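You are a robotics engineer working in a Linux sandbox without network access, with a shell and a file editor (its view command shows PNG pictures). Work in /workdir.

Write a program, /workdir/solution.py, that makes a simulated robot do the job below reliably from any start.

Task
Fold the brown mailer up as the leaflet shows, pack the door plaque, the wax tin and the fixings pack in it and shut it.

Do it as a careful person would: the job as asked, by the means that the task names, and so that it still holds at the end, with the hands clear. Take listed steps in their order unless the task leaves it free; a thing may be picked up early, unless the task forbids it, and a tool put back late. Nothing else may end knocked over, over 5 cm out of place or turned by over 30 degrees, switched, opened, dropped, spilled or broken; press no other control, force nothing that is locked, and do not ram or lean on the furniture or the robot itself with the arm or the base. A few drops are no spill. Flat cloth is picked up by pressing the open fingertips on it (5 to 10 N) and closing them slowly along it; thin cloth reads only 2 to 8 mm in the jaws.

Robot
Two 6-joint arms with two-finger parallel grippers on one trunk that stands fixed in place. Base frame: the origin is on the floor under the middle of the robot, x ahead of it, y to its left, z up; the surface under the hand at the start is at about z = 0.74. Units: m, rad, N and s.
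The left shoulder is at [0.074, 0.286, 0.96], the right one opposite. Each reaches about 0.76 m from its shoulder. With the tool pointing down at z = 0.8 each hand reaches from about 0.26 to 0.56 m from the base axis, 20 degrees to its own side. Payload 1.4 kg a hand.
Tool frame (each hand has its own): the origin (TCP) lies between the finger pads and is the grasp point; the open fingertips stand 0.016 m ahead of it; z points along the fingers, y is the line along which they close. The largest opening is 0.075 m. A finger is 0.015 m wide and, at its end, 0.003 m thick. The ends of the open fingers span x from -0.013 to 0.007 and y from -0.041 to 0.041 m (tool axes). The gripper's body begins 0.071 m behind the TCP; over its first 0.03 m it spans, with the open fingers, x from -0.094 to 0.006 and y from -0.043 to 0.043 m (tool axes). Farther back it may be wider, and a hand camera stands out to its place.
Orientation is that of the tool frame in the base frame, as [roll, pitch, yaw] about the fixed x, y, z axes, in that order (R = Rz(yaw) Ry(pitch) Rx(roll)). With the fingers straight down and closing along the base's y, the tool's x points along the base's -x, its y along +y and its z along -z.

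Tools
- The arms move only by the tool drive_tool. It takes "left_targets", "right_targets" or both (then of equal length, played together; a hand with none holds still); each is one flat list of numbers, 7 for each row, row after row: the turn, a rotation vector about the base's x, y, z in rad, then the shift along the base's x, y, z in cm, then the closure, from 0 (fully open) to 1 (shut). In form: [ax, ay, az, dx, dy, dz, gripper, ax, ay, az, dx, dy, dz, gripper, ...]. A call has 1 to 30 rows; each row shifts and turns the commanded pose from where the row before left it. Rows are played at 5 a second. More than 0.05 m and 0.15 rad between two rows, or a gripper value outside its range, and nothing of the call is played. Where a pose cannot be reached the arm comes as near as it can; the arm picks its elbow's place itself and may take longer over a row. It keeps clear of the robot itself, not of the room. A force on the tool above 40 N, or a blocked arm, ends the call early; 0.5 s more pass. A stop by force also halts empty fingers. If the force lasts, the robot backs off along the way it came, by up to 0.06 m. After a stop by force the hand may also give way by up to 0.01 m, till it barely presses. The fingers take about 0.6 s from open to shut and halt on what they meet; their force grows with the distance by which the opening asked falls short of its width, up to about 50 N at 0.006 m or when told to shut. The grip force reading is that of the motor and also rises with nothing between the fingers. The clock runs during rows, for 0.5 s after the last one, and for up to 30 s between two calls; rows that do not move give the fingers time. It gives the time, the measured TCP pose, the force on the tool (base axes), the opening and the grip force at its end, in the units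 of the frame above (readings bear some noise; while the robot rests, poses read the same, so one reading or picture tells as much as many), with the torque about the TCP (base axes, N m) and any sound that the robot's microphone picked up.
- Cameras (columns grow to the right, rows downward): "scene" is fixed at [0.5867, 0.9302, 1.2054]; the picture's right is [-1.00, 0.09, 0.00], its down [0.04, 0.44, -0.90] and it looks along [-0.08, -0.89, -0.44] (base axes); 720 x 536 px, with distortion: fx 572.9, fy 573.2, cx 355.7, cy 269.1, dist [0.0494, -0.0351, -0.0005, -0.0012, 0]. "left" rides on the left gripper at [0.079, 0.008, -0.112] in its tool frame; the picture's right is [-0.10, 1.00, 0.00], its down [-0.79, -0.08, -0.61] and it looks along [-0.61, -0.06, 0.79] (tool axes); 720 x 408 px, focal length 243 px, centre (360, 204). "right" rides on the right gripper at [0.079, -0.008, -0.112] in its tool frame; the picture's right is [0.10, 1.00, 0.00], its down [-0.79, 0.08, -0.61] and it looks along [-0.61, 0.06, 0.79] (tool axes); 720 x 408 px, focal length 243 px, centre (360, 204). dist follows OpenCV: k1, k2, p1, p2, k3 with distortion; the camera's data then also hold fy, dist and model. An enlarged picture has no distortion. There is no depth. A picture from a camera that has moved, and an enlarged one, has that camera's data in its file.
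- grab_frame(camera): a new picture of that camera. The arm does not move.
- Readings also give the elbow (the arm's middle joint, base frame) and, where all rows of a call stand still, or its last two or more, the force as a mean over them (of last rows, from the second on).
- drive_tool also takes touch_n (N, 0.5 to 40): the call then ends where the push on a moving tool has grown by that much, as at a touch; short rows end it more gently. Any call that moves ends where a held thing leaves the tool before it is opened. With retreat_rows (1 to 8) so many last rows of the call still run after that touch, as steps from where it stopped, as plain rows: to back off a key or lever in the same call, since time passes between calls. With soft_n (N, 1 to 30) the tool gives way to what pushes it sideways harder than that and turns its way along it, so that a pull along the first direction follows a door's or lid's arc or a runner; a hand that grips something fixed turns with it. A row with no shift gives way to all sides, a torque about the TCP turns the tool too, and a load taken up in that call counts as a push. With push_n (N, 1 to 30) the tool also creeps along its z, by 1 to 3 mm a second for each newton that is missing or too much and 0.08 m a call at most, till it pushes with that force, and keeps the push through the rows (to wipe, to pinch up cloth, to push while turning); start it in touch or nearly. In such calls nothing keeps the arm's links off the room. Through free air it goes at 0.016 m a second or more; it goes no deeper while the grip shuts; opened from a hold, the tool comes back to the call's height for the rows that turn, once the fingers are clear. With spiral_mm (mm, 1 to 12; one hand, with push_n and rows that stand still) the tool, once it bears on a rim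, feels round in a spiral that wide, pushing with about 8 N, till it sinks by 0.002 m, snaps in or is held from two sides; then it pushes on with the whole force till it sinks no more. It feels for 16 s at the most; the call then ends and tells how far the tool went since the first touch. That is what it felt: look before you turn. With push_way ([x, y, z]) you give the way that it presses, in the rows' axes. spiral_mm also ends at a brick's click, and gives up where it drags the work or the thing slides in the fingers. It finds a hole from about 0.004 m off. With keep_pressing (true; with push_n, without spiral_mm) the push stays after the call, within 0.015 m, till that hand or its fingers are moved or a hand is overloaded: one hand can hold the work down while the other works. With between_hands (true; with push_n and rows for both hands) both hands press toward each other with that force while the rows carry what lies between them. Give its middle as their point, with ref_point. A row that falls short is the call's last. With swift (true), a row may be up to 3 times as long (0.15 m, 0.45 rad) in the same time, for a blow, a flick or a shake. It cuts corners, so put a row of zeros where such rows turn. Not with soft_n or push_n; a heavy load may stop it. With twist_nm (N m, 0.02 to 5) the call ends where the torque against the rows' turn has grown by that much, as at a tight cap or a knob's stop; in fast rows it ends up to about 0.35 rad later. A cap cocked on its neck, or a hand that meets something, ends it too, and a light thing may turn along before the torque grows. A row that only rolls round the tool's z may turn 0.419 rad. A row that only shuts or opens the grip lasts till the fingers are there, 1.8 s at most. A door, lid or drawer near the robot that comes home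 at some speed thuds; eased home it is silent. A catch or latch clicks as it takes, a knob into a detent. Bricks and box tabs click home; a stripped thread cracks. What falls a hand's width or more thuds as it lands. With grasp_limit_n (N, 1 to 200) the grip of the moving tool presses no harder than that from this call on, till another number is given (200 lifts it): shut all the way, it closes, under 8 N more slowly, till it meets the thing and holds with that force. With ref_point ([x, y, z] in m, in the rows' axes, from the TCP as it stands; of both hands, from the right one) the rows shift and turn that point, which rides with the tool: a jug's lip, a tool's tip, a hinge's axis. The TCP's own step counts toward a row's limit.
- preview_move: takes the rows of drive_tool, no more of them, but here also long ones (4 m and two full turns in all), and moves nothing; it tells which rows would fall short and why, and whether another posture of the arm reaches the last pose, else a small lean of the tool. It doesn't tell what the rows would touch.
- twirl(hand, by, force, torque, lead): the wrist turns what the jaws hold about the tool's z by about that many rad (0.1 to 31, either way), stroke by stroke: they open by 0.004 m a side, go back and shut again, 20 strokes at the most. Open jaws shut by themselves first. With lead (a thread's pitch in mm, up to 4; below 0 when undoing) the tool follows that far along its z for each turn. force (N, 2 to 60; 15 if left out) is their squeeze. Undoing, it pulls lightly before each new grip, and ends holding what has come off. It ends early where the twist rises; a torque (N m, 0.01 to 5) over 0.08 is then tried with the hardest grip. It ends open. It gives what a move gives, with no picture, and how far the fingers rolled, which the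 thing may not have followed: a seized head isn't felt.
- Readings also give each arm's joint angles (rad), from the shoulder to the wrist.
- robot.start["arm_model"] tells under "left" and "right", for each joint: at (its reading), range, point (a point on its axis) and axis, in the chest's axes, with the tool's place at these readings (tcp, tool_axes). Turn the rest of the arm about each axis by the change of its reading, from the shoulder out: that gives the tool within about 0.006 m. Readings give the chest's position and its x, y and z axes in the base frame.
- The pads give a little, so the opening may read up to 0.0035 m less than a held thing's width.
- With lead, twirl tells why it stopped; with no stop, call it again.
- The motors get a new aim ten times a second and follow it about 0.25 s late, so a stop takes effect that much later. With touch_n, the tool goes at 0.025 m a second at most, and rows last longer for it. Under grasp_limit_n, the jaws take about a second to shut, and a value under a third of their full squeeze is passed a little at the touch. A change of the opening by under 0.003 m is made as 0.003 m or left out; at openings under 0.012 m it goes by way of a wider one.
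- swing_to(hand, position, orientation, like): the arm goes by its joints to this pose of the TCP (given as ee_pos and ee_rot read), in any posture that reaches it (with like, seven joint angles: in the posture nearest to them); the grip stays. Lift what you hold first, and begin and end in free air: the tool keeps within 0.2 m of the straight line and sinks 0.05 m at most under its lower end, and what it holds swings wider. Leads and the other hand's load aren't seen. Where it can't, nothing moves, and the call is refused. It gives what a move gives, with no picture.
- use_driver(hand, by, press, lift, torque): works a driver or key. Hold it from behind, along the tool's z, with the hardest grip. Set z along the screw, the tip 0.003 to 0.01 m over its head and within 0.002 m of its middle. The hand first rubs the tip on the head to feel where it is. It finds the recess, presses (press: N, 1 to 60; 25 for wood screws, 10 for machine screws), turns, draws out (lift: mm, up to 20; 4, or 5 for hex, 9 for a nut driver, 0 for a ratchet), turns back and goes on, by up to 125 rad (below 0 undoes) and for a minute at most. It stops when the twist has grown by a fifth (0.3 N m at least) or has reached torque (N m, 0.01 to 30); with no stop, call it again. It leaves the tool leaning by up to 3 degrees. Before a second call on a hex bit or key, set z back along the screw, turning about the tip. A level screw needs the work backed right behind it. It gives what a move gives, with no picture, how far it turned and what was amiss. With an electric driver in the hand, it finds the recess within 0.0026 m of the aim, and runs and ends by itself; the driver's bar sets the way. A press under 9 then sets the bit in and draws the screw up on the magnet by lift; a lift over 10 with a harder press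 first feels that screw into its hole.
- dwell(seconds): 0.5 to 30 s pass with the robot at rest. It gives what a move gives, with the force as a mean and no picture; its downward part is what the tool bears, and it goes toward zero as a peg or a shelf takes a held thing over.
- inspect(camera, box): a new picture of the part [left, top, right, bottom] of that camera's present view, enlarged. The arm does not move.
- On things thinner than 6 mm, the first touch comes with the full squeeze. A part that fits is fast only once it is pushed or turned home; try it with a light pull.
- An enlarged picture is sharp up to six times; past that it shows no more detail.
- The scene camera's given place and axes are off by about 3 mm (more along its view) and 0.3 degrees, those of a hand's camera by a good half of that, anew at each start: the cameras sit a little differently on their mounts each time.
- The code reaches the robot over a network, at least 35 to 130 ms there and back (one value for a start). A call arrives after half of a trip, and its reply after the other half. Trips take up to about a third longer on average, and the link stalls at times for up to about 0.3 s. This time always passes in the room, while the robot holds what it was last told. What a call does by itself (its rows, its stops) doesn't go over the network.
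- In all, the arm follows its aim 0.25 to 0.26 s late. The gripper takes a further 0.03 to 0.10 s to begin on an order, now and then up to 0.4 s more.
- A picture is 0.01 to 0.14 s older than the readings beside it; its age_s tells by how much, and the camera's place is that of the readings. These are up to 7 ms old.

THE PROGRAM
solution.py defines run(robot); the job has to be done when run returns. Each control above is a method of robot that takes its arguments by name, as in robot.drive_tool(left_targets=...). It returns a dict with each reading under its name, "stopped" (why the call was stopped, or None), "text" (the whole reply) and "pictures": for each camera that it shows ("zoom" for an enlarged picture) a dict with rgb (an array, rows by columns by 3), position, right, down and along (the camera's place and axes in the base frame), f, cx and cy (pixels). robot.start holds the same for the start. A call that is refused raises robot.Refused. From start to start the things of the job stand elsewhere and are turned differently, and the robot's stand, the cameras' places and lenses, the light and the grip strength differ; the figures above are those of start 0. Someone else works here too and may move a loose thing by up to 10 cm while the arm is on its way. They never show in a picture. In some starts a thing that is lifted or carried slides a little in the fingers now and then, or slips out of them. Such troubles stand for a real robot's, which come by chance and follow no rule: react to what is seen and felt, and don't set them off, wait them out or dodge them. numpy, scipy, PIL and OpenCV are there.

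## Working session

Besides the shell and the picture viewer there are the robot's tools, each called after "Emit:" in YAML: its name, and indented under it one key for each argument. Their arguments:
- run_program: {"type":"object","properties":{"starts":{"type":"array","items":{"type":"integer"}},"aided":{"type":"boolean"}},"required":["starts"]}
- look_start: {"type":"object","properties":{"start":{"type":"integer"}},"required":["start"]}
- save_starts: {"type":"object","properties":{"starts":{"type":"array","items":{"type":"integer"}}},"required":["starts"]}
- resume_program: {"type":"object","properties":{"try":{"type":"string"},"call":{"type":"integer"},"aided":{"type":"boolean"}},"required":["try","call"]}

Start 0 reads:
clock: 0.0
left_ee_pos: [0.2655, 0.0516, 0.9545]
left_ee_rot: [-3.128, -0.003, 3.129]
left_force: [-0.1, 0.6, 0.3]
left_torque: [0.03, -0.02, -0.02]
left_finger_gap: 0.0751
left_grasp_force: 0.1
left_joint angles: [0.778, 0.302, 0.0, 1.578, 1.253, 1.559, 0.766]
left_elbow: [0.1299, 0.231, 1.212]
right_ee_pos: [0.3313, -0.2136, 0.952]
right_ee_rot: [3.133, 0.0, -3.138]
right_force: [-0.3, -0.1, 0.5]
right_torque: [0.02, -0.02, 0.01]
right_finger_gap: 0.0751
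right_grasp_force: 0.1
right_joint angles: [0.264, 0.211, 0.0, 1.702, 1.225, 1.562, 0.26]
right_elbow: [0.133, -0.2798, 1.218]
chest position: [-0.0001, 0.0, 0.9601]
chest axes: [[1.0, 0.0, 0.0], [0.0, 1.0, 0.0], [0.0, 0.0, 1.0]]
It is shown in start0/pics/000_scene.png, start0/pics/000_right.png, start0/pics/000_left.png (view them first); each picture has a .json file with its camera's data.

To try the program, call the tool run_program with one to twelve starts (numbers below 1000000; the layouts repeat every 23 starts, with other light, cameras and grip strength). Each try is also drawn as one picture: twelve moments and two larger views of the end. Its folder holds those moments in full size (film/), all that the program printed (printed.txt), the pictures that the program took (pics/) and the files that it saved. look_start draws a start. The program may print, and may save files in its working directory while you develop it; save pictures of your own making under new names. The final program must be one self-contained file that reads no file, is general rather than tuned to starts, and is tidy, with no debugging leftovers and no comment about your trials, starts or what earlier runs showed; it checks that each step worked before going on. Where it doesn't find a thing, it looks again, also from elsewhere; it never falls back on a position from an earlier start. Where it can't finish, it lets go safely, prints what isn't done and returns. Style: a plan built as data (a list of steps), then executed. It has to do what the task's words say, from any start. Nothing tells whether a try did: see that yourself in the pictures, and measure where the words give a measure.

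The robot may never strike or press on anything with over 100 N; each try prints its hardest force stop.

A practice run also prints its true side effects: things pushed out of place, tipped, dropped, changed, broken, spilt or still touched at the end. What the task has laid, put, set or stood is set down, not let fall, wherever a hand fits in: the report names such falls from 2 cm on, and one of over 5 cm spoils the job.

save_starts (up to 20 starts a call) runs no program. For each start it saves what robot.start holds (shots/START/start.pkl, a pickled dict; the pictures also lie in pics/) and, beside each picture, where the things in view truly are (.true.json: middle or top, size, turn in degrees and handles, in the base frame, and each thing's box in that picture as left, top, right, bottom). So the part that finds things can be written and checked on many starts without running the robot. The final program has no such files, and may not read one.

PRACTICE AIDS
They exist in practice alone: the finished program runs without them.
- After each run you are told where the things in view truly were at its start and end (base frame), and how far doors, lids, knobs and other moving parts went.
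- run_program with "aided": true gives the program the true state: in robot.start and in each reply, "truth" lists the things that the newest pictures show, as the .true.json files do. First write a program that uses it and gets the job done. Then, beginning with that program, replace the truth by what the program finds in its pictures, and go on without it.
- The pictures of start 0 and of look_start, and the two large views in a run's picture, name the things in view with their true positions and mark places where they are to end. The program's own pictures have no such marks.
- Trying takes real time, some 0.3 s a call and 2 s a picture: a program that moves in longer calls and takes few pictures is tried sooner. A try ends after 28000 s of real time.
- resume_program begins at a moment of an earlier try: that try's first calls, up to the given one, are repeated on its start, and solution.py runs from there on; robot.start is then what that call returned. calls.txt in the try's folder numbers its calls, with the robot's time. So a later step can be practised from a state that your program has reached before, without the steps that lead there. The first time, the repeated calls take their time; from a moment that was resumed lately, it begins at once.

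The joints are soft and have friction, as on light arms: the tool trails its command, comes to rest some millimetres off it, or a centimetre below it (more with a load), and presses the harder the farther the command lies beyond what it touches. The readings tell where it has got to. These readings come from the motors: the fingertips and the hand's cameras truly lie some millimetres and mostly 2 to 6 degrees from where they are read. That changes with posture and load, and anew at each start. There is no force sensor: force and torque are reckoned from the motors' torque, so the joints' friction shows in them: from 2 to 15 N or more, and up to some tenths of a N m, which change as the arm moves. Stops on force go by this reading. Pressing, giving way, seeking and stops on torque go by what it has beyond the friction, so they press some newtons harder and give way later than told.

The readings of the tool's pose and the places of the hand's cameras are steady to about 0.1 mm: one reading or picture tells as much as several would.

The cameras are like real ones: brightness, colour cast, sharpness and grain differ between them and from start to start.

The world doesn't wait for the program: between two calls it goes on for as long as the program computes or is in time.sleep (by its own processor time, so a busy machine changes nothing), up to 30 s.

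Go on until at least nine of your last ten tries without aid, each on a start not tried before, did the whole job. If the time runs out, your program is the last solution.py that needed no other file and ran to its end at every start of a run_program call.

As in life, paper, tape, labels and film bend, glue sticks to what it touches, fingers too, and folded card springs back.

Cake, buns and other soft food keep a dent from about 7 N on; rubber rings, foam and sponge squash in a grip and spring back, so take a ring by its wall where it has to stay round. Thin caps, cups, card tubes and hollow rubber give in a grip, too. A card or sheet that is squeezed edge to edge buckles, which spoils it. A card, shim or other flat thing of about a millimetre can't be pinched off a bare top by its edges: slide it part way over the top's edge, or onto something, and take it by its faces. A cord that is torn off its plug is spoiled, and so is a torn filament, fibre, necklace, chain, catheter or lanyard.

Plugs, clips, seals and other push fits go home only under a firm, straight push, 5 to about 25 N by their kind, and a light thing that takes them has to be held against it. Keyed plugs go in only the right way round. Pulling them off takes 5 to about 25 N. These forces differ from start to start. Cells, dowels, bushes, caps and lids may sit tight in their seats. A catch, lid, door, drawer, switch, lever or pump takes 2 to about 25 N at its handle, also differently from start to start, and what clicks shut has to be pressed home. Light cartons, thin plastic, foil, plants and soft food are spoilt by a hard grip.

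```bash
cd /workdir; ls -laR . | head -50; cat start0/pics/*.json; nproc; free -g; python3 -V
```

```text
.:
total 16
drwxr-xr-x  4 agent agent 4096 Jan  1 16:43 .
drwxr-xr-x 22 root  root  4096 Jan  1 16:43 ..
drwxr-xr-x  2 agent agent 4096 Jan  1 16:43 pics
drwxr-xr-x  3 agent agent 4096 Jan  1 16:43 start0

./pics:
total 8
drwxr-xr-x 2 agent agent 4096 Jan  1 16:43 .
drwxr-xr-x 4 agent agent 4096 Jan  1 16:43 ..

./start0:
total 12
drwxr-xr-x 3 agent agent 4096 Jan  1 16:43 .
drwxr-xr-x 4 agent agent 4096 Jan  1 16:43 ..
drwxr-xr-x 2 agent agent 4096 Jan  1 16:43 pics

./start0/pics:
total 1296
drwxr-xr-x 2 agent agent   4096 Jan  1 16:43 .
drwxr-xr-x 3 agent agent   4096 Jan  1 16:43 ..
-rw-r--r-- 1 agent agent    198 Jan  1  1970 000_left.json
-rw-r--r-- 1 agent agent 390926 Jan  1  1970 000_left.png
-rw-r--r-- 1 agent agent    199 Jan  1  1970 000_right.json
-rw-r--r-- 1 agent agent 421617 Jan  1  1970 000_right.png
-rw-r--r-- 1 agent agent    277 Jan  1  1970 000_scene.json
-rw-r--r-- 1 agent agent 488188 Jan  1  1970 000_scene.png
{"position": [0.1869, 0.0621, 1.0681], "right": [0.106, 0.9942, -0.0149], "down": [0.7886, -0.0749, 0.6104], "along": [0.6058, -0.0764, -0.7919], "f": 242.9, "cx": 360.0, "cy": 204.0, "age_s": 0.04}{"position": [0.2518, -0.2221, 1.0645], "right": [-0.1049, 0.9945, 0.0093], "down": [0.7868, 0.0772, 0.6124], "along": [0.6082, 0.0716, -0.7906], "f": 242.9, "cx": 360.0, "cy": 204.0, "age_s": 0.034}{"position": [0.5867, 0.9302, 1.2054], "right": [-0.9957, 0.0928, 0.0], "down": [0.0407, 0.4369, -0.8986], "along": [-0.0834, -0.8947, -0.4388], "f": 572.9, "cx": 355.7, "cy": 269.1, "fy": 573.2, "dist": [0.0494, -0.0351, -0.0005, -0.0012, 0], "model": "radial", "age_s": 0.03}2
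               total        used        free      shared  buff/cache   available
Mem:               3           0           3           0           0           3
Swap:              0           0           0
Python 3.13.15
```

View /workdir/start0/pics/000_scene.png

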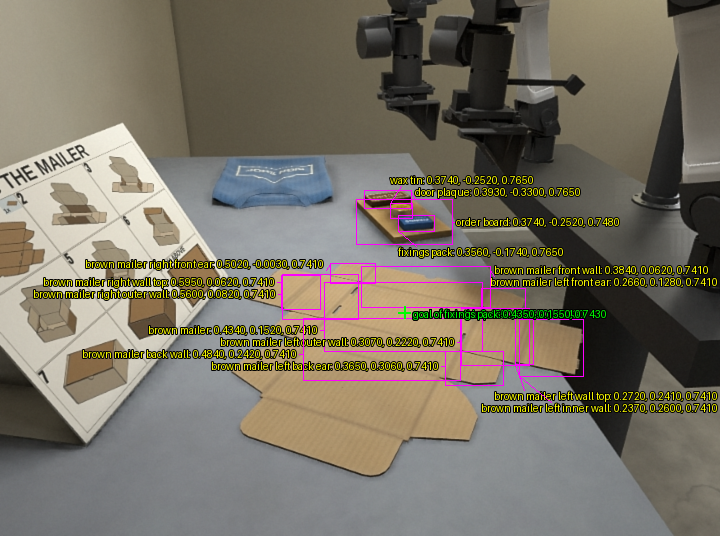

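View /workdir/start0/pics/000_right.png

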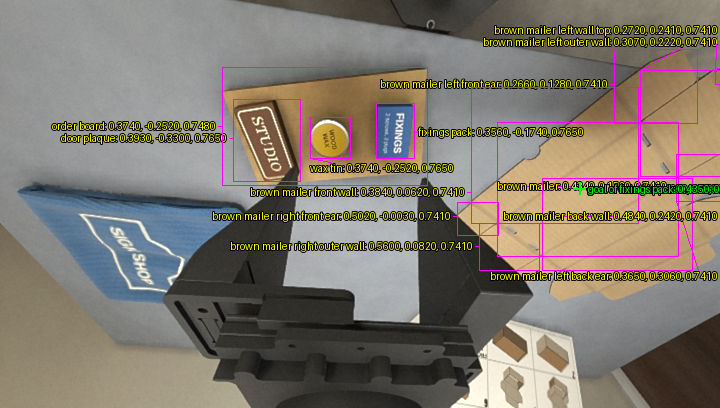

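View /workdir/start0/pics/000_left.png

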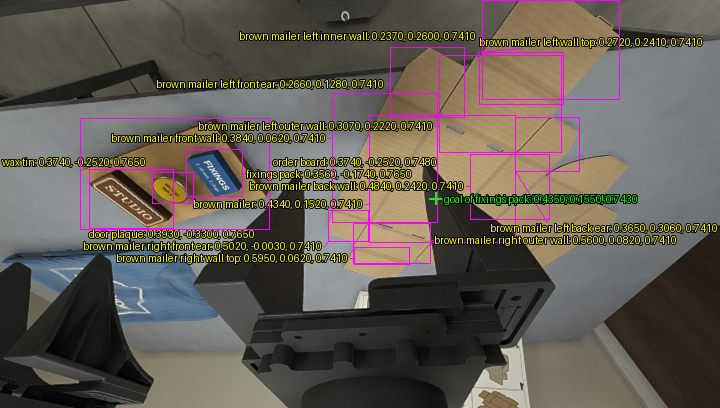

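Emit:
save_starts:
  starts: [0,1,2,3,4,5,6,7,8,9,10,11]

```text
shots/0: start.pkl, pics/000_scene.true.json, pics/000_right.true.json, pics/000_left.true.json
shots/1: start.pkl, pics/000_scene.true.json, pics/000_right.true.json, pics/000_left.true.json
shots/2: start.pkl, pics/000_scene.true.json, pics/000_right.true.json, pics/000_left.true.json
shots/3: start.pkl, pics/000_scene.true.json, pics/000_right.true.json, pics/000_left.true.json
shots/4: start.pkl, pics/000_scene.true.json, pics/000_right.true.json, pics/000_left.true.json
shots/5: start.pkl, pics/000_scene.true.json, pics/000_right.true.json, pics/000_left.true.json
shots/6: start.pkl, pics/000_scene.true.json, pics/000_right.true.json, pics/000_left.true.json
shots/7: start.pkl, pics/000_scene.true.json, pics/000_right.true.json, pics/000_left.true.json
shots/8: start.pkl, pics/000_scene.true.json, pics/000_right.true.json, pics/000_left.true.json
shots/9: start.pkl, pics/000_scene.true.json, pics/000_right.true.json, pics/000_left.true.json
shots/10: start.pkl, pics/000_scene.true.json, pics/000_right.true.json, pics/000_left.true.json
shots/11: start.pkl, pics/000_scene.true.json, pics/000_right.true.json, pics/000_left.true.json
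```

```bash
cd /workdir; ls -R shots/0; cat shots/0/pics/000_scene.true.json; echo; python3 -c "
import pickle
d=pickle.load(open('shots/0/start.pkl','rb'))
for k,v in d.items():
    if k=='pictures':
        for c,p in v.items(): print(c,{a:(b if a!='rgb' else b.shape) for a,b in p.items()})
    else: print(k,repr(v))
"; pip list 2>/dev/null
```

```text
shots/0:
pics
start.pkl

shots/0/pics:
000_left.json
000_left.png
000_left.true.json
000_right.json
000_right.png
000_right.true.json
000_scene.json
000_scene.png
000_scene.true.json
{"time_s": 0.0, "things": [{"name": "brown mailer", "centre": [0.434, 0.152, 0.741], "size": [0.216, 0.133, 0.003], "yaw": -29.0, "tilt": 0, "foot_top_z": [0.74, 0.743], "box": [324, 282, 482, 351]}, {"name": "door plaque", "centre": [0.393, -0.33, 0.765], "size": [0.1, 0.05, 0.016], "yaw": 16.0, "tilt": 0, "foot_top_z": [0.757, 0.773], "box": [364, 190, 411, 208]}, {"name": "brown mailer inside", "top": [0.435, 0.155, 0.743], "size": [0.172, 0.106], "yaw": -29.0}, {"name": "wax tin", "centre": [0.374, -0.252, 0.765], "size": [0.05, 0.05, 0.016], "yaw": 13.0, "tilt": 0, "foot_top_z": [0.757, 0.773], "box": [390, 203, 412, 218]}, {"name": "fixings pack", "centre": [0.356, -0.174, 0.765], "size": [0.065, 0.042, 0.016], "yaw": 8.0, "tilt": 0, "foot_top_z": [0.757, 0.773], "box": [398, 215, 434, 231]}, {"name": "order board", "centre": [0.374, -0.252, 0.748], "size": [0.13, 0.24, 0.017], "yaw": 13.0, "tilt": 0, "foot_top_z": [0.74, 0.757], "box": [356, 199, 452, 244]}, {"name": "brown mailer left front ear", "centre": [0.266, 0.128, 0.741], "handles": [[0.247, 0.144, 0.741]], "moves": "turns", "axis": [0.48, 0.87, 0.0], "pivot": [0.292, 0.112, 0.741], "now": -0.0, "shut_open": [90.0, 0.0], "box": [481, 288, 525, 314]}, {"name": "brown mailer front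 wall", "centre": [0.384, 0.062, 0.741], "moves": "turns", "axis": [-0.87, 0.48, 0.0], "pivot": [0.401, 0.094, 0.741], "now": 0.0, "shut_open": [90.0, 0.0], "box": [361, 266, 490, 307]}, {"name": "brown mailer left outer wall", "centre": [0.307, 0.222, 0.741], "moves": "turns", "axis": [0.48, 0.87, 0.0], "pivot": [0.339, 0.204, 0.741], "now": -0.0, "shut_open": [90.0, 0.0], "box": [461, 308, 529, 365]}, {"name": "brown mailer left wall top", "centre": [0.272, 0.241, 0.741], "moves": "turns", "axis": [0.48, 0.87, 0.0], "pivot": [0.275, 0.24, 0.741], "now": 0.0, "shut_open": [90.0, 0.0], "box": [515, 318, 533, 364]}, {"name": "brown mailer left inner wall", "centre": [0.237, 0.26, 0.741], "handles": [[0.213, 0.274, 0.741]], "moves": "turns", "axis": [0.48, 0.87, 0.0], "pivot": [0.269, 0.243, 0.741], "now": -0.0, "shut_open": [90.0, 0.0], "box": [519, 319, 583, 376]}, {"name": "brown mailer right front ear", "centre": [0.502, -0.003, 0.741], "handles": [[0.526, -0.011, 0.741]], "moves": "turns", "axis": [-0.48, -0.87, 0.0], "pivot": [0.475, 0.01, 0.741], "now": -0.0, "shut_open": [90.0, 0.0], "box": [330, 263, 375, 283]}, {"name": "brown mailer left back ear", "centre": [0.365, 0.306, 0.741], "handles": [[0.341, 0.315, 0.741]], "moves": "turns", "axis": [0.48, 0.87, 0.0], "pivot": [0.392, 0.293, 0.741], "now": 0.0, "shut_open": [90.0, 0.0], "box": [445, 351, 503, 385]}, {"name": "brown mailer back wall", "centre": [0.484, 0.242, 0.741], "moves": "turns", "axis": [0.87, -0.48, 0.0], "pivot": [0.466, 0.21, 0.741], "now": -0.0, "shut_open": [90.0, 0.0], "box": [303, 318, 460, 380]}, {"name": "brown mailer right outer wall", "centre": [0.56, 0.082, 0.741], "moves": "turns", "axis": [-0.48, -0.87, 0.0], "pivot": [0.528, 0.099, 0.741], "now": 0.0, "shut_open": [90.0, 0.0], "box":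 [282, 274, 358, 319]}, {"name": "brown mailer right wall top", "centre": [0.595, 0.062, 0.741], "moves": "turns", "axis": [-0.48, -0.87, 0.0], "pivot": [0.592, 0.064, 0.741], "now": 0.0, "shut_open": [90.0, 0.0], "box": [281, 275, 320, 309]}]}
stopped None
text 'clock: 0.0\nleft_ee_pos: [0.2655, 0.0516, 0.9545]\nleft_ee_rot: [-3.128, -0.003, 3.129]\nleft_force: [-0.1, 0.6, 0.3]\nleft_torque: [0.03, -0.02, -0.02]\nleft_finger_gap: 0.0751\nleft_grasp_force: 0.1\nleft_joint angles: [0.778, 0.302, 0.0, 1.578, 1.253, 1.559, 0.766]\nleft_elbow: [0.1299, 0.231, 1.212]\nright_ee_pos: [0.3313, -0.2136, 0.952]\nright_ee_rot: [3.133, 0.0, -3.138]\nright_force: [-0.3, -0.1, 0.5]\nright_torque: [0.02, -0.02, 0.01]\nright_finger_gap: 0.0751\nright_grasp_force: 0.1\nright_joint angles: [0.264, 0.211, 0.0, 1.702, 1.225, 1.562, 0.26]\nright_elbow: [0.133, -0.2798, 1.218]\nchest position: [-0.0001, 0.0, 0.9601]\nchest axes: [[1.0, 0.0, 0.0], [0.0, 1.0, 0.0], [0.0, 0.0, 1.0]]'
clock 0.0
left_ee_pos [0.2655, 0.0516, 0.9545]
left_ee_rot [-3.128, -0.003, 3.129]
left_force [-0.1, 0.6, 0.3]
left_torque [0.03, -0.02, -0.02]
left_finger_gap 0.0751
left_grasp_force 0.1
left_joint angles [0.778, 0.302, 0.0, 1.578, 1.253, 1.559, 0.766]
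left_elbow [0.1299, 0.231, 1.212]
right_ee_pos [0.3313, -0.2136, 0.952]
right_ee_rot [3.133, 0.0, -3.138]
right_force [-0.3, -0.1, 0.5]
right_torque [0.02, -0.02, 0.01]
right_finger_gap 0.0751
right_grasp_force 0.1
right_joint angles [0.264, 0.211, 0.0, 1.702, 1.225, 1.562, 0.26]
right_elbow [0.133, -0.2798, 1.218]
chest position [-0.0001, 0.0, 0.9601]
chest axes [[1.0, 0.0, 0.0], [0.0, 1.0, 0.0], [0.0, 0.0, 1.0]]
scene {'position': array([0.5867, 0.9302, 1.2054]), 'right': array([-0.9957,  0.0928,  0.    ]), 'down': array([ 0.0407,  0.4369, -0.8986]), 'along': array([-0.0834, -0.8947, -0.4388]), 'f': 572.9, 'cx': 355.7, 'cy': 269.1, 'fy': 573.2, 'dist': array([ 0.0494, -0.0351, -0.0005, -0.0012,  0.    ]), 'model': 'radial', 'age_s': 0.03, 'rgb': (536, 720, 3)}
right {'position': array([ 0.2518, -0.2221,  1.0645]), 'right': array([-0.1049,  0.9945,  0.0093]), 'down': array([0.7868, 0.0772, 0.6124]), 'along': array([ 0.6082,  0.0716, -0.7906]), 'f': 242.9, 'cx': 360.0, 'cy': 204.0, 'age_s': 0.034, 'rgb': (408, 720, 3)}
left {'position': array([0.1869, 0.0621, 1.0681]), 'right': array([ 0.106 ,  0.9942, -0.0149]), 'down': array([ 0.7886, -0.0749,  0.6104]), 'along': array([ 0.6058, -0.0764, -0.7919]), 'f': 242.9, 'cx': 360.0, 'cy': 204.0, 'age_s': 0.04, 'rgb': (408, 720, 3)}
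arm_model {'left': {'at': [0.77824, 0.30281, 0.0, 1.5769, 1.2535, 1.55823, 0.76655], 'range': [[-2.58309, 3.01942], [-1.53589, 2.05949], [0.0, 0.0], [0.03491, 3.05433], [-1.53589, 1.53589], [0.03491, 3.10669], [-2.05949, 2.05949]], 'point': [[0.06, 0.3, -0.0409], [0.0742, 0.2859, 0.0], [0.0742, 0.2859, 0.0], [0.1303, 0.2307, 0.252], [0.3095, 0.054, 0.2347], [0.3381, 0.0259, 0.161], [0.3098, 0.0531, 0.1254]], 'axis': [[0.0, 0.0, -1.0], [0.702, 0.7121, 0.0], [0.0, 0.0, 0.0], [0.702, 0.7121, 0.0], [0.702, 0.7121, 0.0], [0.7121, -0.702, 0.0083], [0.0028, 0.0148, 0.9999]], 'slides': [False, False, False, False, False, False, False], 'tcp': [0.2655, 0.0517, -0.0055], 'tool_axes': [[-0.9999, 0.0117, 0.0027], [0.0117, 0.9998, -0.0148], [-0.0028, -0.0148, -0.9999]]}, 'right': {'at': [0.26354, 0.21136, 0.0, 1.70152, 1.22592, 1.56172, 0.25936], 'range': [[-2.58309, 3.01942], [-1.53589, 2.05949], [0.0, 0.0], [0.03491, 3.05433], [-1.53589, 1.53589], [0.03491, 3.10669], [-2.05949, 2.05949]], 'point': [[0.06, -0.3, -0.0409], [0.0793, -0.2948, 0.0], [0.0793, -0.2948, 0.0], [0.1328, -0.2803, 0.2581], [0.375, -0.215, 0.2324], [0.4134, -0.2046, 0.1586], [0.3753, -0.2146, 0.1231]], 'axis': [[0.0, 0.0, 1.0], [-0.2606, 0.9655, 0.0], [0.0, 0.0, 0.0], [-0.2606, 0.9655, 0.0], [-0.2606, 0.9655, 0.0], [-0.9655, -0.2606, -0.0028], [0.0003, 0.0094, -1.0]], 'slides': [False, False, False, False, False, False, False], 'tcp': [0.3313, -0.2135, -0.0079], 'tool_axes': [[-1.0, -0.0042, -0.0004], [-0.0042, 0.9999, 0.0094], [0.0003, 0.0094, -1.0]]}}
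```

Emit:
save_starts:
  starts: [12,13,14,15,16,17,18,19,20,21,22]

```text
shots/12: start.pkl, pics/000_scene.true.json, pics/000_right.true.json, pics/000_left.true.json
shots/13: start.pkl, pics/000_scene.true.json, pics/000_right.true.json, pics/000_left.true.json
shots/14: start.pkl, pics/000_scene.true.json, pics/000_right.true.json, pics/000_left.true.json
shots/15: start.pkl, pics/000_scene.true.json, pics/000_right.true.json, pics/000_left.true.json
shots/16: start.pkl, pics/000_scene.true.json, pics/000_right.true.json, pics/000_left.true.json
shots/17: start.pkl, pics/000_scene.true.json, pics/000_right.true.json, pics/000_left.true.json
shots/18: start.pkl, pics/000_scene.true.json, pics/000_right.true.json, pics/000_left.true.json
shots/19: start.pkl, pics/000_scene.true.json, pics/000_right.true.json, pics/000_left.true.json
shots/20: start.pkl, pics/000_scene.true.json, pics/000_right.true.json, pics/000_left.true.json
shots/21: start.pkl, pics/000_scene.true.json, pics/000_right.true.json, pics/000_left.true.json
shots/22: start.pkl, pics/000_scene.true.json, pics/000_right.true.json, pics/000_left.true.json
```

```bash
cd /workdir; mkdir -p v; python3 -c "
import pickle,cv2,numpy as np,json
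ims=[]
for s in range(23):
    d=pickle.load(open(f'shots/{s}/start.pkl','rb'))
    im=d['pictures']['scene']['rgb'][:,:,::-1].copy()
    im=cv2.resize(im,(480,357),interpolation=cv2.INTER_AREA)
    cv2.putText(im,str(s),(5,25),0,1,(0,0,255),2)
    ims.append(im)
    T={}
    for c in ['scene','left','right']:
        for t in json.load(open(f'shots/{s}/pics/000_{c}.true.json'))['things']: T[t['name']]=t
    print(s,d['pictures']['scene']['position'],d['left_ee_pos'],d['right_ee_pos'])
    for n in T:
        if n in ['brown mailer','door plaque','wax tin','fixings pack','order board'] or 'mailer' not in n: print('    ',n,T[n].get('centre'),T[n].get('size'),T[n].get('yaw'))
ims.append(ims[0]*0)
for k in range(2):
    cv2.imwrite(f'v/all{k}.jpg',np.vstack([np.hstack(ims[k*12+i*4:k*12+i*4+4]) for i in range(3)]))
"
```

```text
0 [0.5867 0.9302 1.2054] [0.2655, 0.0516, 0.9545] [0.3313, -0.2136, 0.952]
     brown mailer [0.434, 0.152, 0.741] [0.216, 0.133, 0.003] -29.0
     door plaque [0.393, -0.33, 0.765] [0.1, 0.05, 0.016] 16.0
     wax tin [0.374, -0.252, 0.765] [0.05, 0.05, 0.016] 13.0
     fixings pack [0.356, -0.174, 0.765] [0.065, 0.042, 0.016] 8.0
     order board [0.374, -0.252, 0.748] [0.13, 0.24, 0.017] 13.0
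1 [0.0932 0.9411 1.1579] [0.3179, 0.2334, 0.9503] [0.3622, -0.4669, 0.9538]
     brown mailer [0.398, 0.272, 0.741] [0.216, 0.133, 0.003] -88.0
     door plaque [0.287, -0.135, 0.765] [0.1, 0.05, 0.016] -76.0
     wax tin [0.366, -0.12, 0.765] [0.05, 0.05, 0.016] -79.0
     fixings pack [0.444, -0.105, 0.765] [0.065, 0.042, 0.016] -84.0
     blue t-shirt [0.61, -0.407, 0.751] None None
2 [-0.0166  1.0041  1.1447] [0.3078, 0.2482, 1.0125] [0.3242, -0.0778, 0.9507]
     brown mailer [0.346, 0.243, 0.741] [0.216, 0.133, 0.003] -84.0
     door plaque [0.288, -0.084, 0.765] [0.1, 0.05, 0.016] -102.0
     wax tin [0.365, -0.105, 0.765] [0.05, 0.05, 0.016] -105.0
     fixings pack [0.442, -0.126, 0.765] [0.065, 0.042, 0.016] -110.0
     order board [0.365, -0.105, 0.748] [0.13, 0.24, 0.017] -105.0
3 [ 0.2177 -1.2699  1.125 ] [0.2648, 0.0569, 0.9538] [0.2798, -0.1816, 1.0122]
     brown mailer [0.421, 0.084, 0.741] [0.216, 0.133, 0.003] -78.0
     door plaque [0.324, -0.145, 0.765] [0.1, 0.05, 0.016] -173.0
     wax tin [0.329, -0.225, 0.765] [0.05, 0.05, 0.016] -176.0
     fixings pack [0.334, -0.305, 0.765] [0.065, 0.042, 0.016] 179.0
     order board [0.329, -0.225, 0.748] [0.13, 0.24, 0.017] -176.0
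4 [0.2895 0.8984 1.2478] [0.2715, 0.0272, 0.9532] [0.3151, -0.2367, 0.9517]
     brown mailer [0.398, 0.083, 0.741] [0.216, 0.133, 0.003] -15.0
     door plaque [0.352, -0.206, 0.765] [0.1, 0.05, 0.016] -179.0
     wax tin [0.35, -0.286, 0.765] [0.05, 0.05, 0.016] 178.0
     fixings pack [0.348, -0.366, 0.765] [0.065, 0.042, 0.016] 173.0
     order board [0.35, -0.286, 0.748] [0.13, 0.24, 0.017] 178.0
5 [0.4047 0.8438 1.2325] [0.2682, 0.055, 0.9524] [0.3489, -0.1812, 0.951]
     brown mailer [0.444, 0.097, 0.741] [0.216, 0.133, 0.003] -68.0
     door plaque [0.565, -0.219, 0.765] [0.1, 0.05, 0.016] 102.0
     wax tin [0.486, -0.232, 0.765] [0.05, 0.05, 0.016] 99.0
     fixings pack [0.407, -0.244, 0.765] [0.065, 0.042, 0.016] 94.0
     order board [0.486, -0.232, 0.748] [0.13, 0.24, 0.017] 99.0
6 [0.0458 0.8575 1.0872] [0.2677, 0.0368, 0.9525] [0.3396, -0.3314, 0.9744]
     brown mailer [0.349, 0.086, 0.741] [0.216, 0.133, 0.003] -67.0
     door plaque [0.39, -0.305, 0.765] [0.1, 0.05, 0.016] 88.0
     wax tin [0.31, -0.299, 0.765] [0.05, 0.05, 0.016] 85.0
     fixings pack [0.23, -0.292, 0.765] [0.065, 0.042, 0.016] 80.0
     order board [0.31, -0.299, 0.748] [0.13, 0.24, 0.017] 85.0
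7 [ 0.1381 -0.8126  1.0492] [0.2677, 0.0578, 0.9523] [0.2776, -0.1859, 1.0191]
     brown mailer [0.293, 0.131, 0.741] [0.216, 0.133, 0.003] -103.0
     door plaque [0.227, -0.204, 0.765] [0.1, 0.05, 0.016] -93.0
     wax tin [0.306, -0.212, 0.765] [0.05, 0.05, 0.016] -96.0
     fixings pack [0.386, -0.22, 0.765] [0.065, 0.042, 0.016] -101.0
     order board [0.306, -0.212, 0.748] [0.13, 0.24, 0.017] -96.0
8 [0.1551 0.898  1.0783] [0.327, 0.0739, 0.9513] [0.3728, -0.2551, 0.951]
     brown mailer [0.376, 0.112, 0.741] [0.216, 0.133, 0.003] -59.0
     door plaque [0.474, -0.234, 0.765] [0.1, 0.05, 0.016] 93.0
     wax tin [0.394, -0.234, 0.765] [0.05, 0.05, 0.016] 90.0
     fixings pack [0.314, -0.234, 0.765] [0.065, 0.042, 0.016] 85.0
     order board [0.394, -0.234, 0.748] [0.13, 0.24, 0.017] 90.0
9 [ 0.3208 -0.987   1.0524] [0.2721, 0.0037, 0.9544] [0.3563, -0.2528, 0.9524]
     brown mailer [0.407, 0.065, 0.741] [0.216, 0.133, 0.003] -50.0
     door plaque [0.303, -0.377, 0.765] [0.1, 0.05, 0.016] -27.0
     wax tin [0.343, -0.308, 0.765] [0.05, 0.05, 0.016] -30.0
     fixings pack [0.384, -0.239, 0.765] [0.065, 0.042, 0.016] -35.0
     order board [0.343, -0.308, 0.748] [0.13, 0.24, 0.017] -30.0
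10 [0.3565 0.9807 1.1186] [0.3052, 0.1291, 0.9512] [0.2756, -0.4476, 1.0087]
     brown mailer [0.401, 0.212, 0.741] [0.216, 0.133, 0.003] -66.0
     door plaque [0.523, -0.137, 0.765] [0.1, 0.05, 0.016] 101.0
     wax tin [0.443, -0.148, 0.765] [0.05, 0.05, 0.016] 98.0
     fixings pack [0.364, -0.159, 0.765] [0.065, 0.042, 0.016] 93.0
11 [0.0612 0.9475 1.2044] [0.2991, 0.1458, 0.9913] [0.3511, -0.4843, 0.9534]
     brown mailer [0.35, 0.274, 0.741] [0.216, 0.133, 0.003] -77.0
     door plaque [0.385, -0.171, 0.765] [0.1, 0.05, 0.016] -82.0
     wax tin [0.465, -0.164, 0.765] [0.05, 0.05, 0.016] -85.0
     fixings pack [0.545, -0.157, 0.765] [0.065, 0.042, 0.016] -90.0
     blue t-shirt [0.61, -0.457, 0.751] None None
12 [-0.0167  1.1927  1.3381] [0.3335, 0.2562, 0.95] [0.3542, -0.4799, 0.9497]
     brown mailer [0.416, 0.247, 0.741] [0.216, 0.133, 0.003] -119.0
     door plaque [0.379, -0.202, 0.765] [0.1, 0.05, 0.016] -11.0
     wax tin [0.398, -0.124, 0.765] [0.05, 0.05, 0.016] -14.0
     fixings pack [0.417, -0.046, 0.765] [0.065, 0.042, 0.016] -19.0
13 [0.2967 0.9913 1.1054] [0.3566, 0.1708, 0.9518] [0.3513, -0.1788, 0.9513]
     brown mailer [0.406, 0.168, 0.741] [0.216, 0.133, 0.003] -61.0
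     door plaque [0.515, -0.184, 0.765] [0.1, 0.05, 0.016] 91.0
     wax tin [0.435, -0.181, 0.765] [0.05, 0.05, 0.016] 88.0
     fixings pack [0.355, -0.178, 0.765] [0.065, 0.042, 0.016] 83.0
     order board [0.435, -0.181, 0.748] [0.13, 0.24, 0.017] 88.0
14 [0.217  0.8658 1.2276] [0.3154, 0.1134, 0.951] [0.3021, -0.1392, 0.9722]
     brown mailer [0.413, 0.117, 0.741] [0.216, 0.133, 0.003] -55.0
     door plaque [0.333, -0.21, 0.765] [0.1, 0.05, 0.016] -92.0
     wax tin [0.413, -0.216, 0.765] [0.05, 0.05, 0.016] -95.0
     fixings pack [0.492, -0.223, 0.765] [0.065, 0.042, 0.016] -100.0
     order board [0.413, -0.216, 0.748] [0.13, 0.24, 0.017] -95.0
15 [0.1901 0.8341 1.2746] [0.3217, 0.0936, 0.9515] [0.3097, -0.2449, 0.9951]
     brown mailer [0.325, 0.13, 0.741] [0.216, 0.133, 0.003] -78.0
     door plaque [0.308, -0.344, 0.765] [0.1, 0.05, 0.016] 18.0
     wax tin [0.287, -0.267, 0.765] [0.05, 0.05, 0.016] 15.0
     fixings pack [0.266, -0.19, 0.765] [0.065, 0.042, 0.016] 10.0
     order board [0.287, -0.267, 0.748] [0.13, 0.24, 0.017] 15.0
16 [0.2937 0.9932 1.2288] [0.327, 0.2243, 0.991] [0.3057, -0.1269, 0.9765]
     brown mailer [0.436, 0.195, 0.741] [0.216, 0.133, 0.003] -57.0
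     door plaque [0.299, -0.197, 0.765] [0.1, 0.05, 0.016] -20.0
     wax tin [0.33, -0.123, 0.765] [0.05, 0.05, 0.016] -23.0
     fixings pack [0.361, -0.049, 0.765] [0.065, 0.042, 0.016] -28.0
     order board [0.33, -0.123, 0.748] [0.13, 0.24, 0.017] -23.0
17 [-0.1622  0.7462  1.1506] [0.3691, 0.2328, 0.9508] [0.367, -0.4591, 0.9512]
     brown mailer [0.462, 0.28, 0.741] [0.216, 0.133, 0.003] -83.0
     door plaque [0.399, -0.049, 0.765] [0.1, 0.05, 0.016] -101.0
     wax tin [0.476, -0.069, 0.765] [0.05, 0.05, 0.016] -104.0
     fixings pack [0.554, -0.089, 0.765] [0.065, 0.042, 0.016] -109.0
18 [-0.0868  0.8206  1.2285] [0.3803, 0.1935, 0.9513] [0.3529, -0.4816, 0.9503]
     brown mailer [0.294, 0.231, 0.741] [0.216, 0.133, 0.003] -95.0
     door plaque [0.271, -0.122, 0.765] [0.1, 0.05, 0.016] -98.0
     wax tin [0.349, -0.138, 0.765] [0.05, 0.05, 0.016] -101.0
     fixings pack [0.428, -0.153, 0.765] [0.065, 0.042, 0.016] -106.0
     blue t-shirt [0.56, -0.457, 0.751] None None
19 [-0.0237  1.3367  1.3227] [0.311, 0.3101, 0.9509] [0.2662, -0.0523, 0.9507]
     brown mailer [0.319, 0.259, 0.741] [0.216, 0.133, 0.003] -91.0
     door plaque [0.225, -0.096, 0.765] [0.1, 0.05, 0.016] -77.0
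     wax tin [0.304, -0.082, 0.765] [0.05, 0.05, 0.016] -80.0
     fixings pack [0.382, -0.068, 0.765] [0.065, 0.042, 0.016] -85.0
     order board [0.304, -0.082, 0.748] [0.13, 0.24, 0.017] -80.0
20 [0.3619 0.9327 1.0919] [0.269, 0.0426, 0.9991] [0.3488, -0.2477, 0.9509]
     brown mailer [0.36, 0.133, 0.741] [0.216, 0.133, 0.003] -57.0
     door plaque [0.31, -0.181, 0.765] [0.1, 0.05, 0.016] -156.0
     wax tin [0.338, -0.256, 0.765] [0.05, 0.05, 0.016] -159.0
     fixings pack [0.367, -0.33, 0.765] [0.065, 0.042, 0.016] -164.0
     order board [0.338, -0.256, 0.748] [0.13, 0.24, 0.017] -159.0
21 [0.2137 1.1901 1.3806] [0.3141, 0.113, 0.951] [0.2629, -0.4645, 0.9719]
     brown mailer [0.457, 0.159, 0.742] [0.216, 0.133, 0.003] -57.0
     door plaque [0.418, -0.179, 0.765] [0.1, 0.05, 0.016] -77.0
     wax tin [0.497, -0.165, 0.765] [0.05, 0.05, 0.016] -80.0
     fixings pack [0.575, -0.151, 0.765] [0.065, 0.042, 0.016] -85.0
22 [0.0805 1.382  1.2522] [0.3219, 0.2259, 0.9512] [0.2648, -0.051, 0.9526]
     brown mailer [0.361, 0.311, 0.741] [0.216, 0.133, 0.003] -63.0
     door plaque [0.384, -0.22, 0.765] [0.1, 0.05, 0.016] 19.0
     wax tin [0.362, -0.144, 0.765] [0.05, 0.05, 0.016] 16.0
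     fixings pack [0.339, -0.067, 0.765] [0.065, 0.042, 0.016] 11.0
     order board [0.362, -0.144, 0.748] [0.13, 0.24, 0.017] 16.0
```

View /workdir/v/all0.jpg

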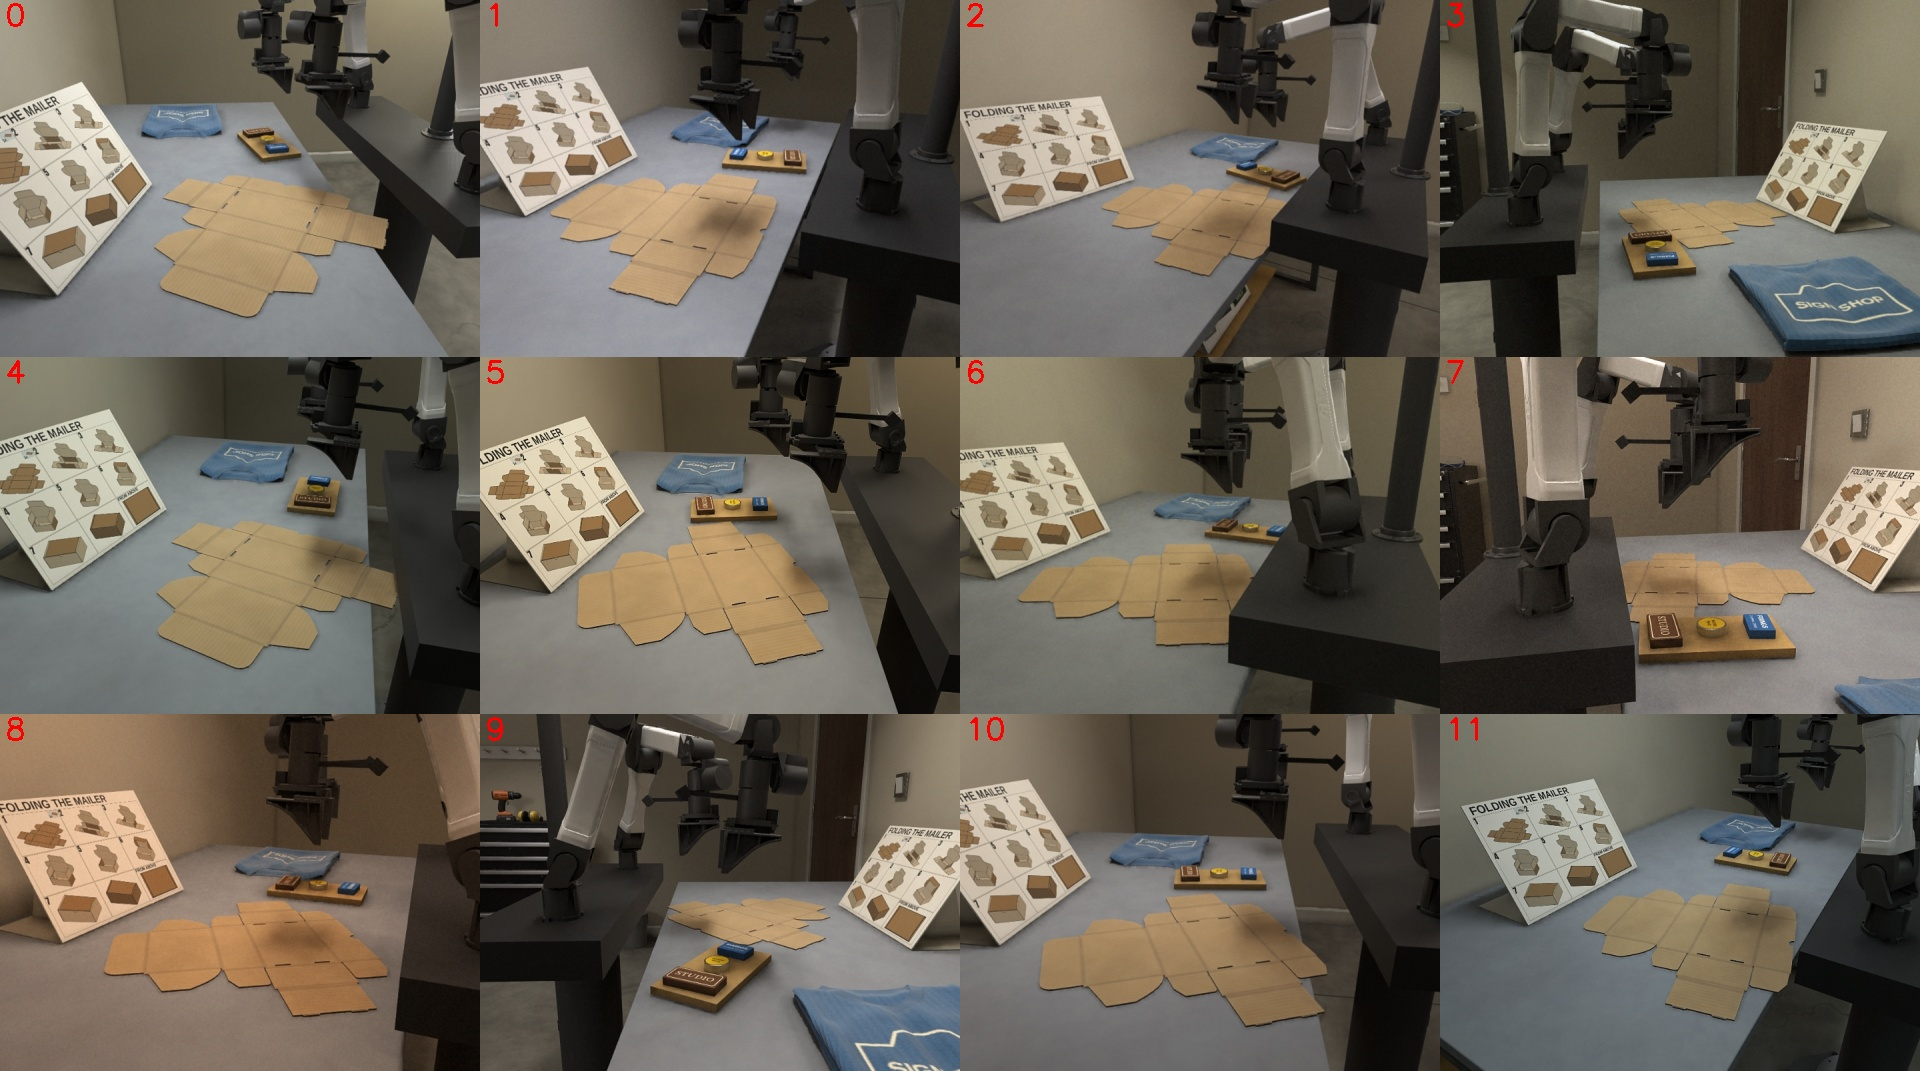

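View /workdir/v/all1.jpg

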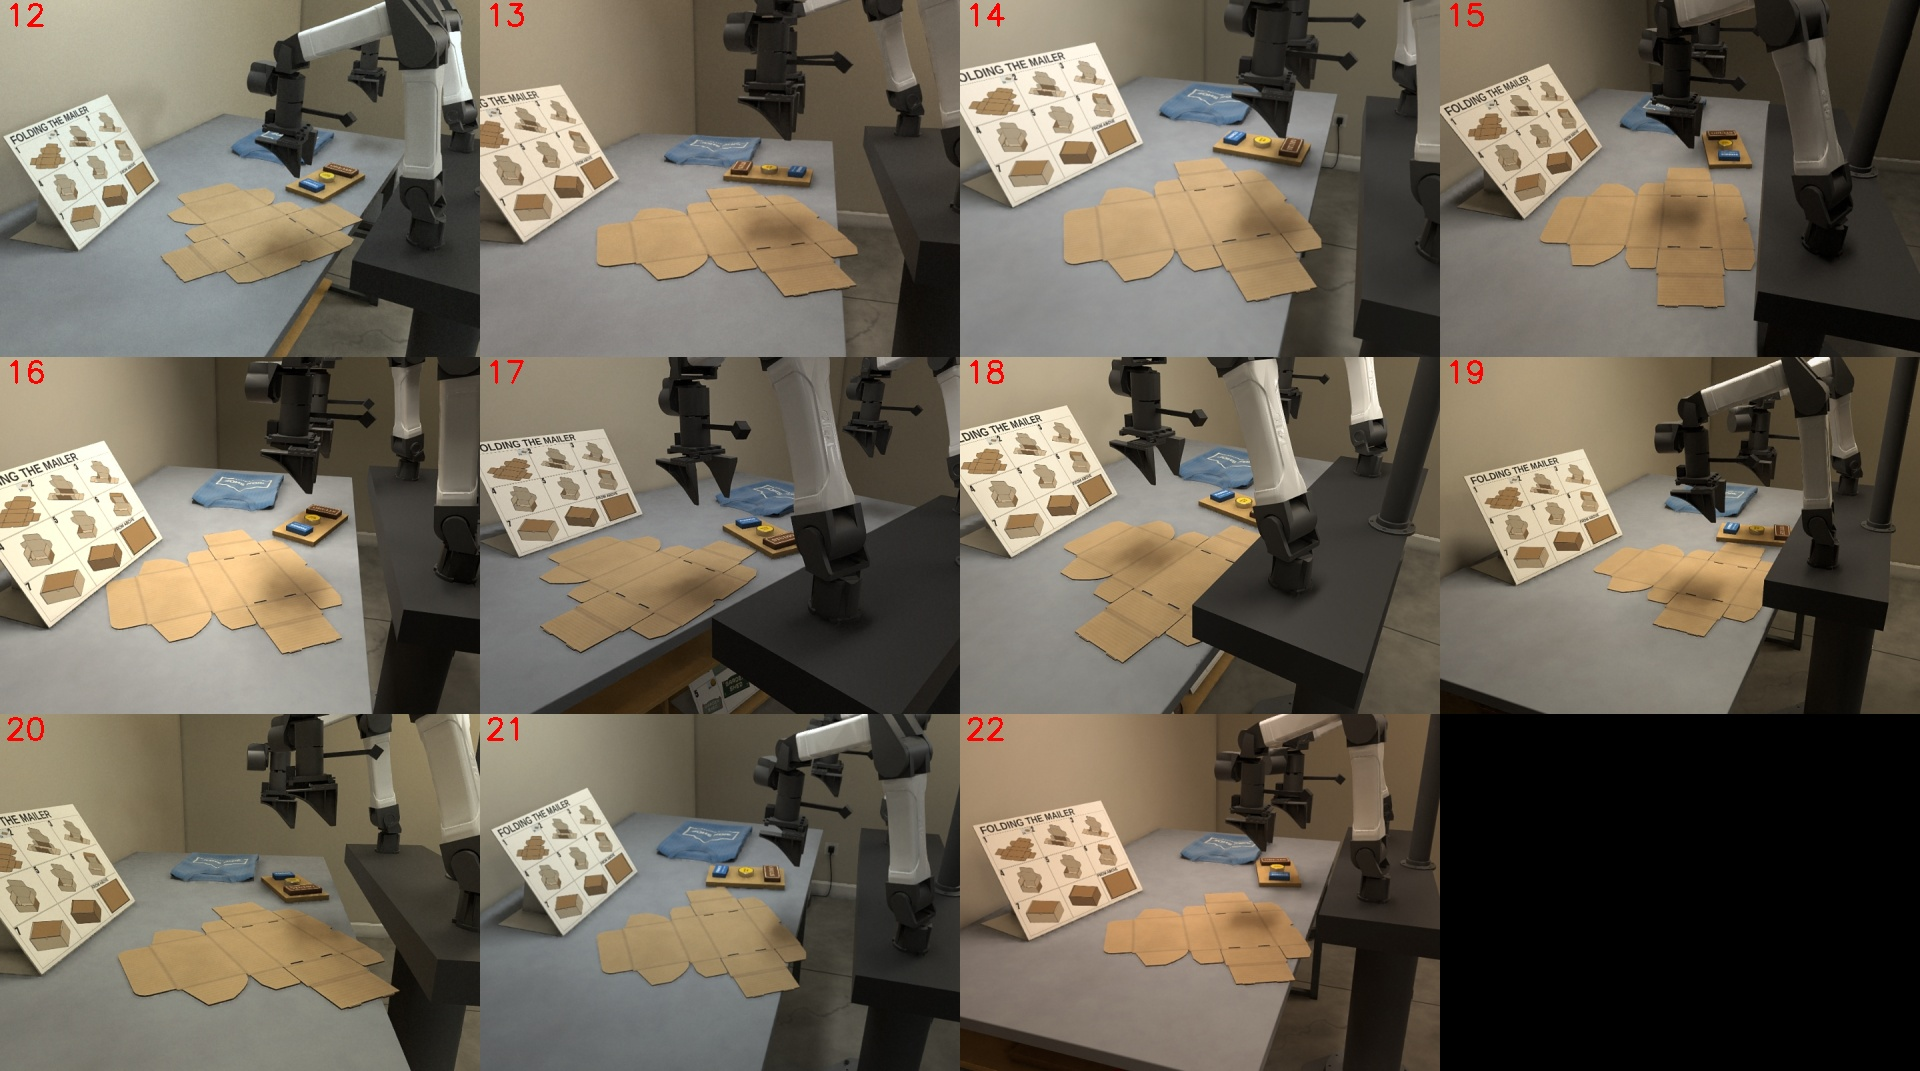

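```bash
cd /workdir; cat > solution.py <<'E'
import numpy as np, cv2
def run(robot):
    print([m for m in dir(robot) if not m.startswith('_')])
    def z(cam,box,n):
        r=robot.inspect(camera=cam,box=box)
        p=r['pictures']['zoom']
        print(r['text'],{k:(v if k!='rgb' else v.shape) for k,v in p.items()})
        cv2.imwrite(n+'.png',p['rgb'][:,:,::-1])
    z('scene',[0,100,290,350],'l0')
    z('scene',[0,140,140,245],'l1')
    z('scene',[100,130,240,235],'l2')
    z('scene',[20,200,160,305],'l3')
    z('scene',[120,190,260,295],'l4')
    z('scene',[40,250,180,355],'l5')
    z('scene',[140,230,280,335],'l6')
    for t in robot.start['truth']: print(t)
E
```

```text
(no output)
```

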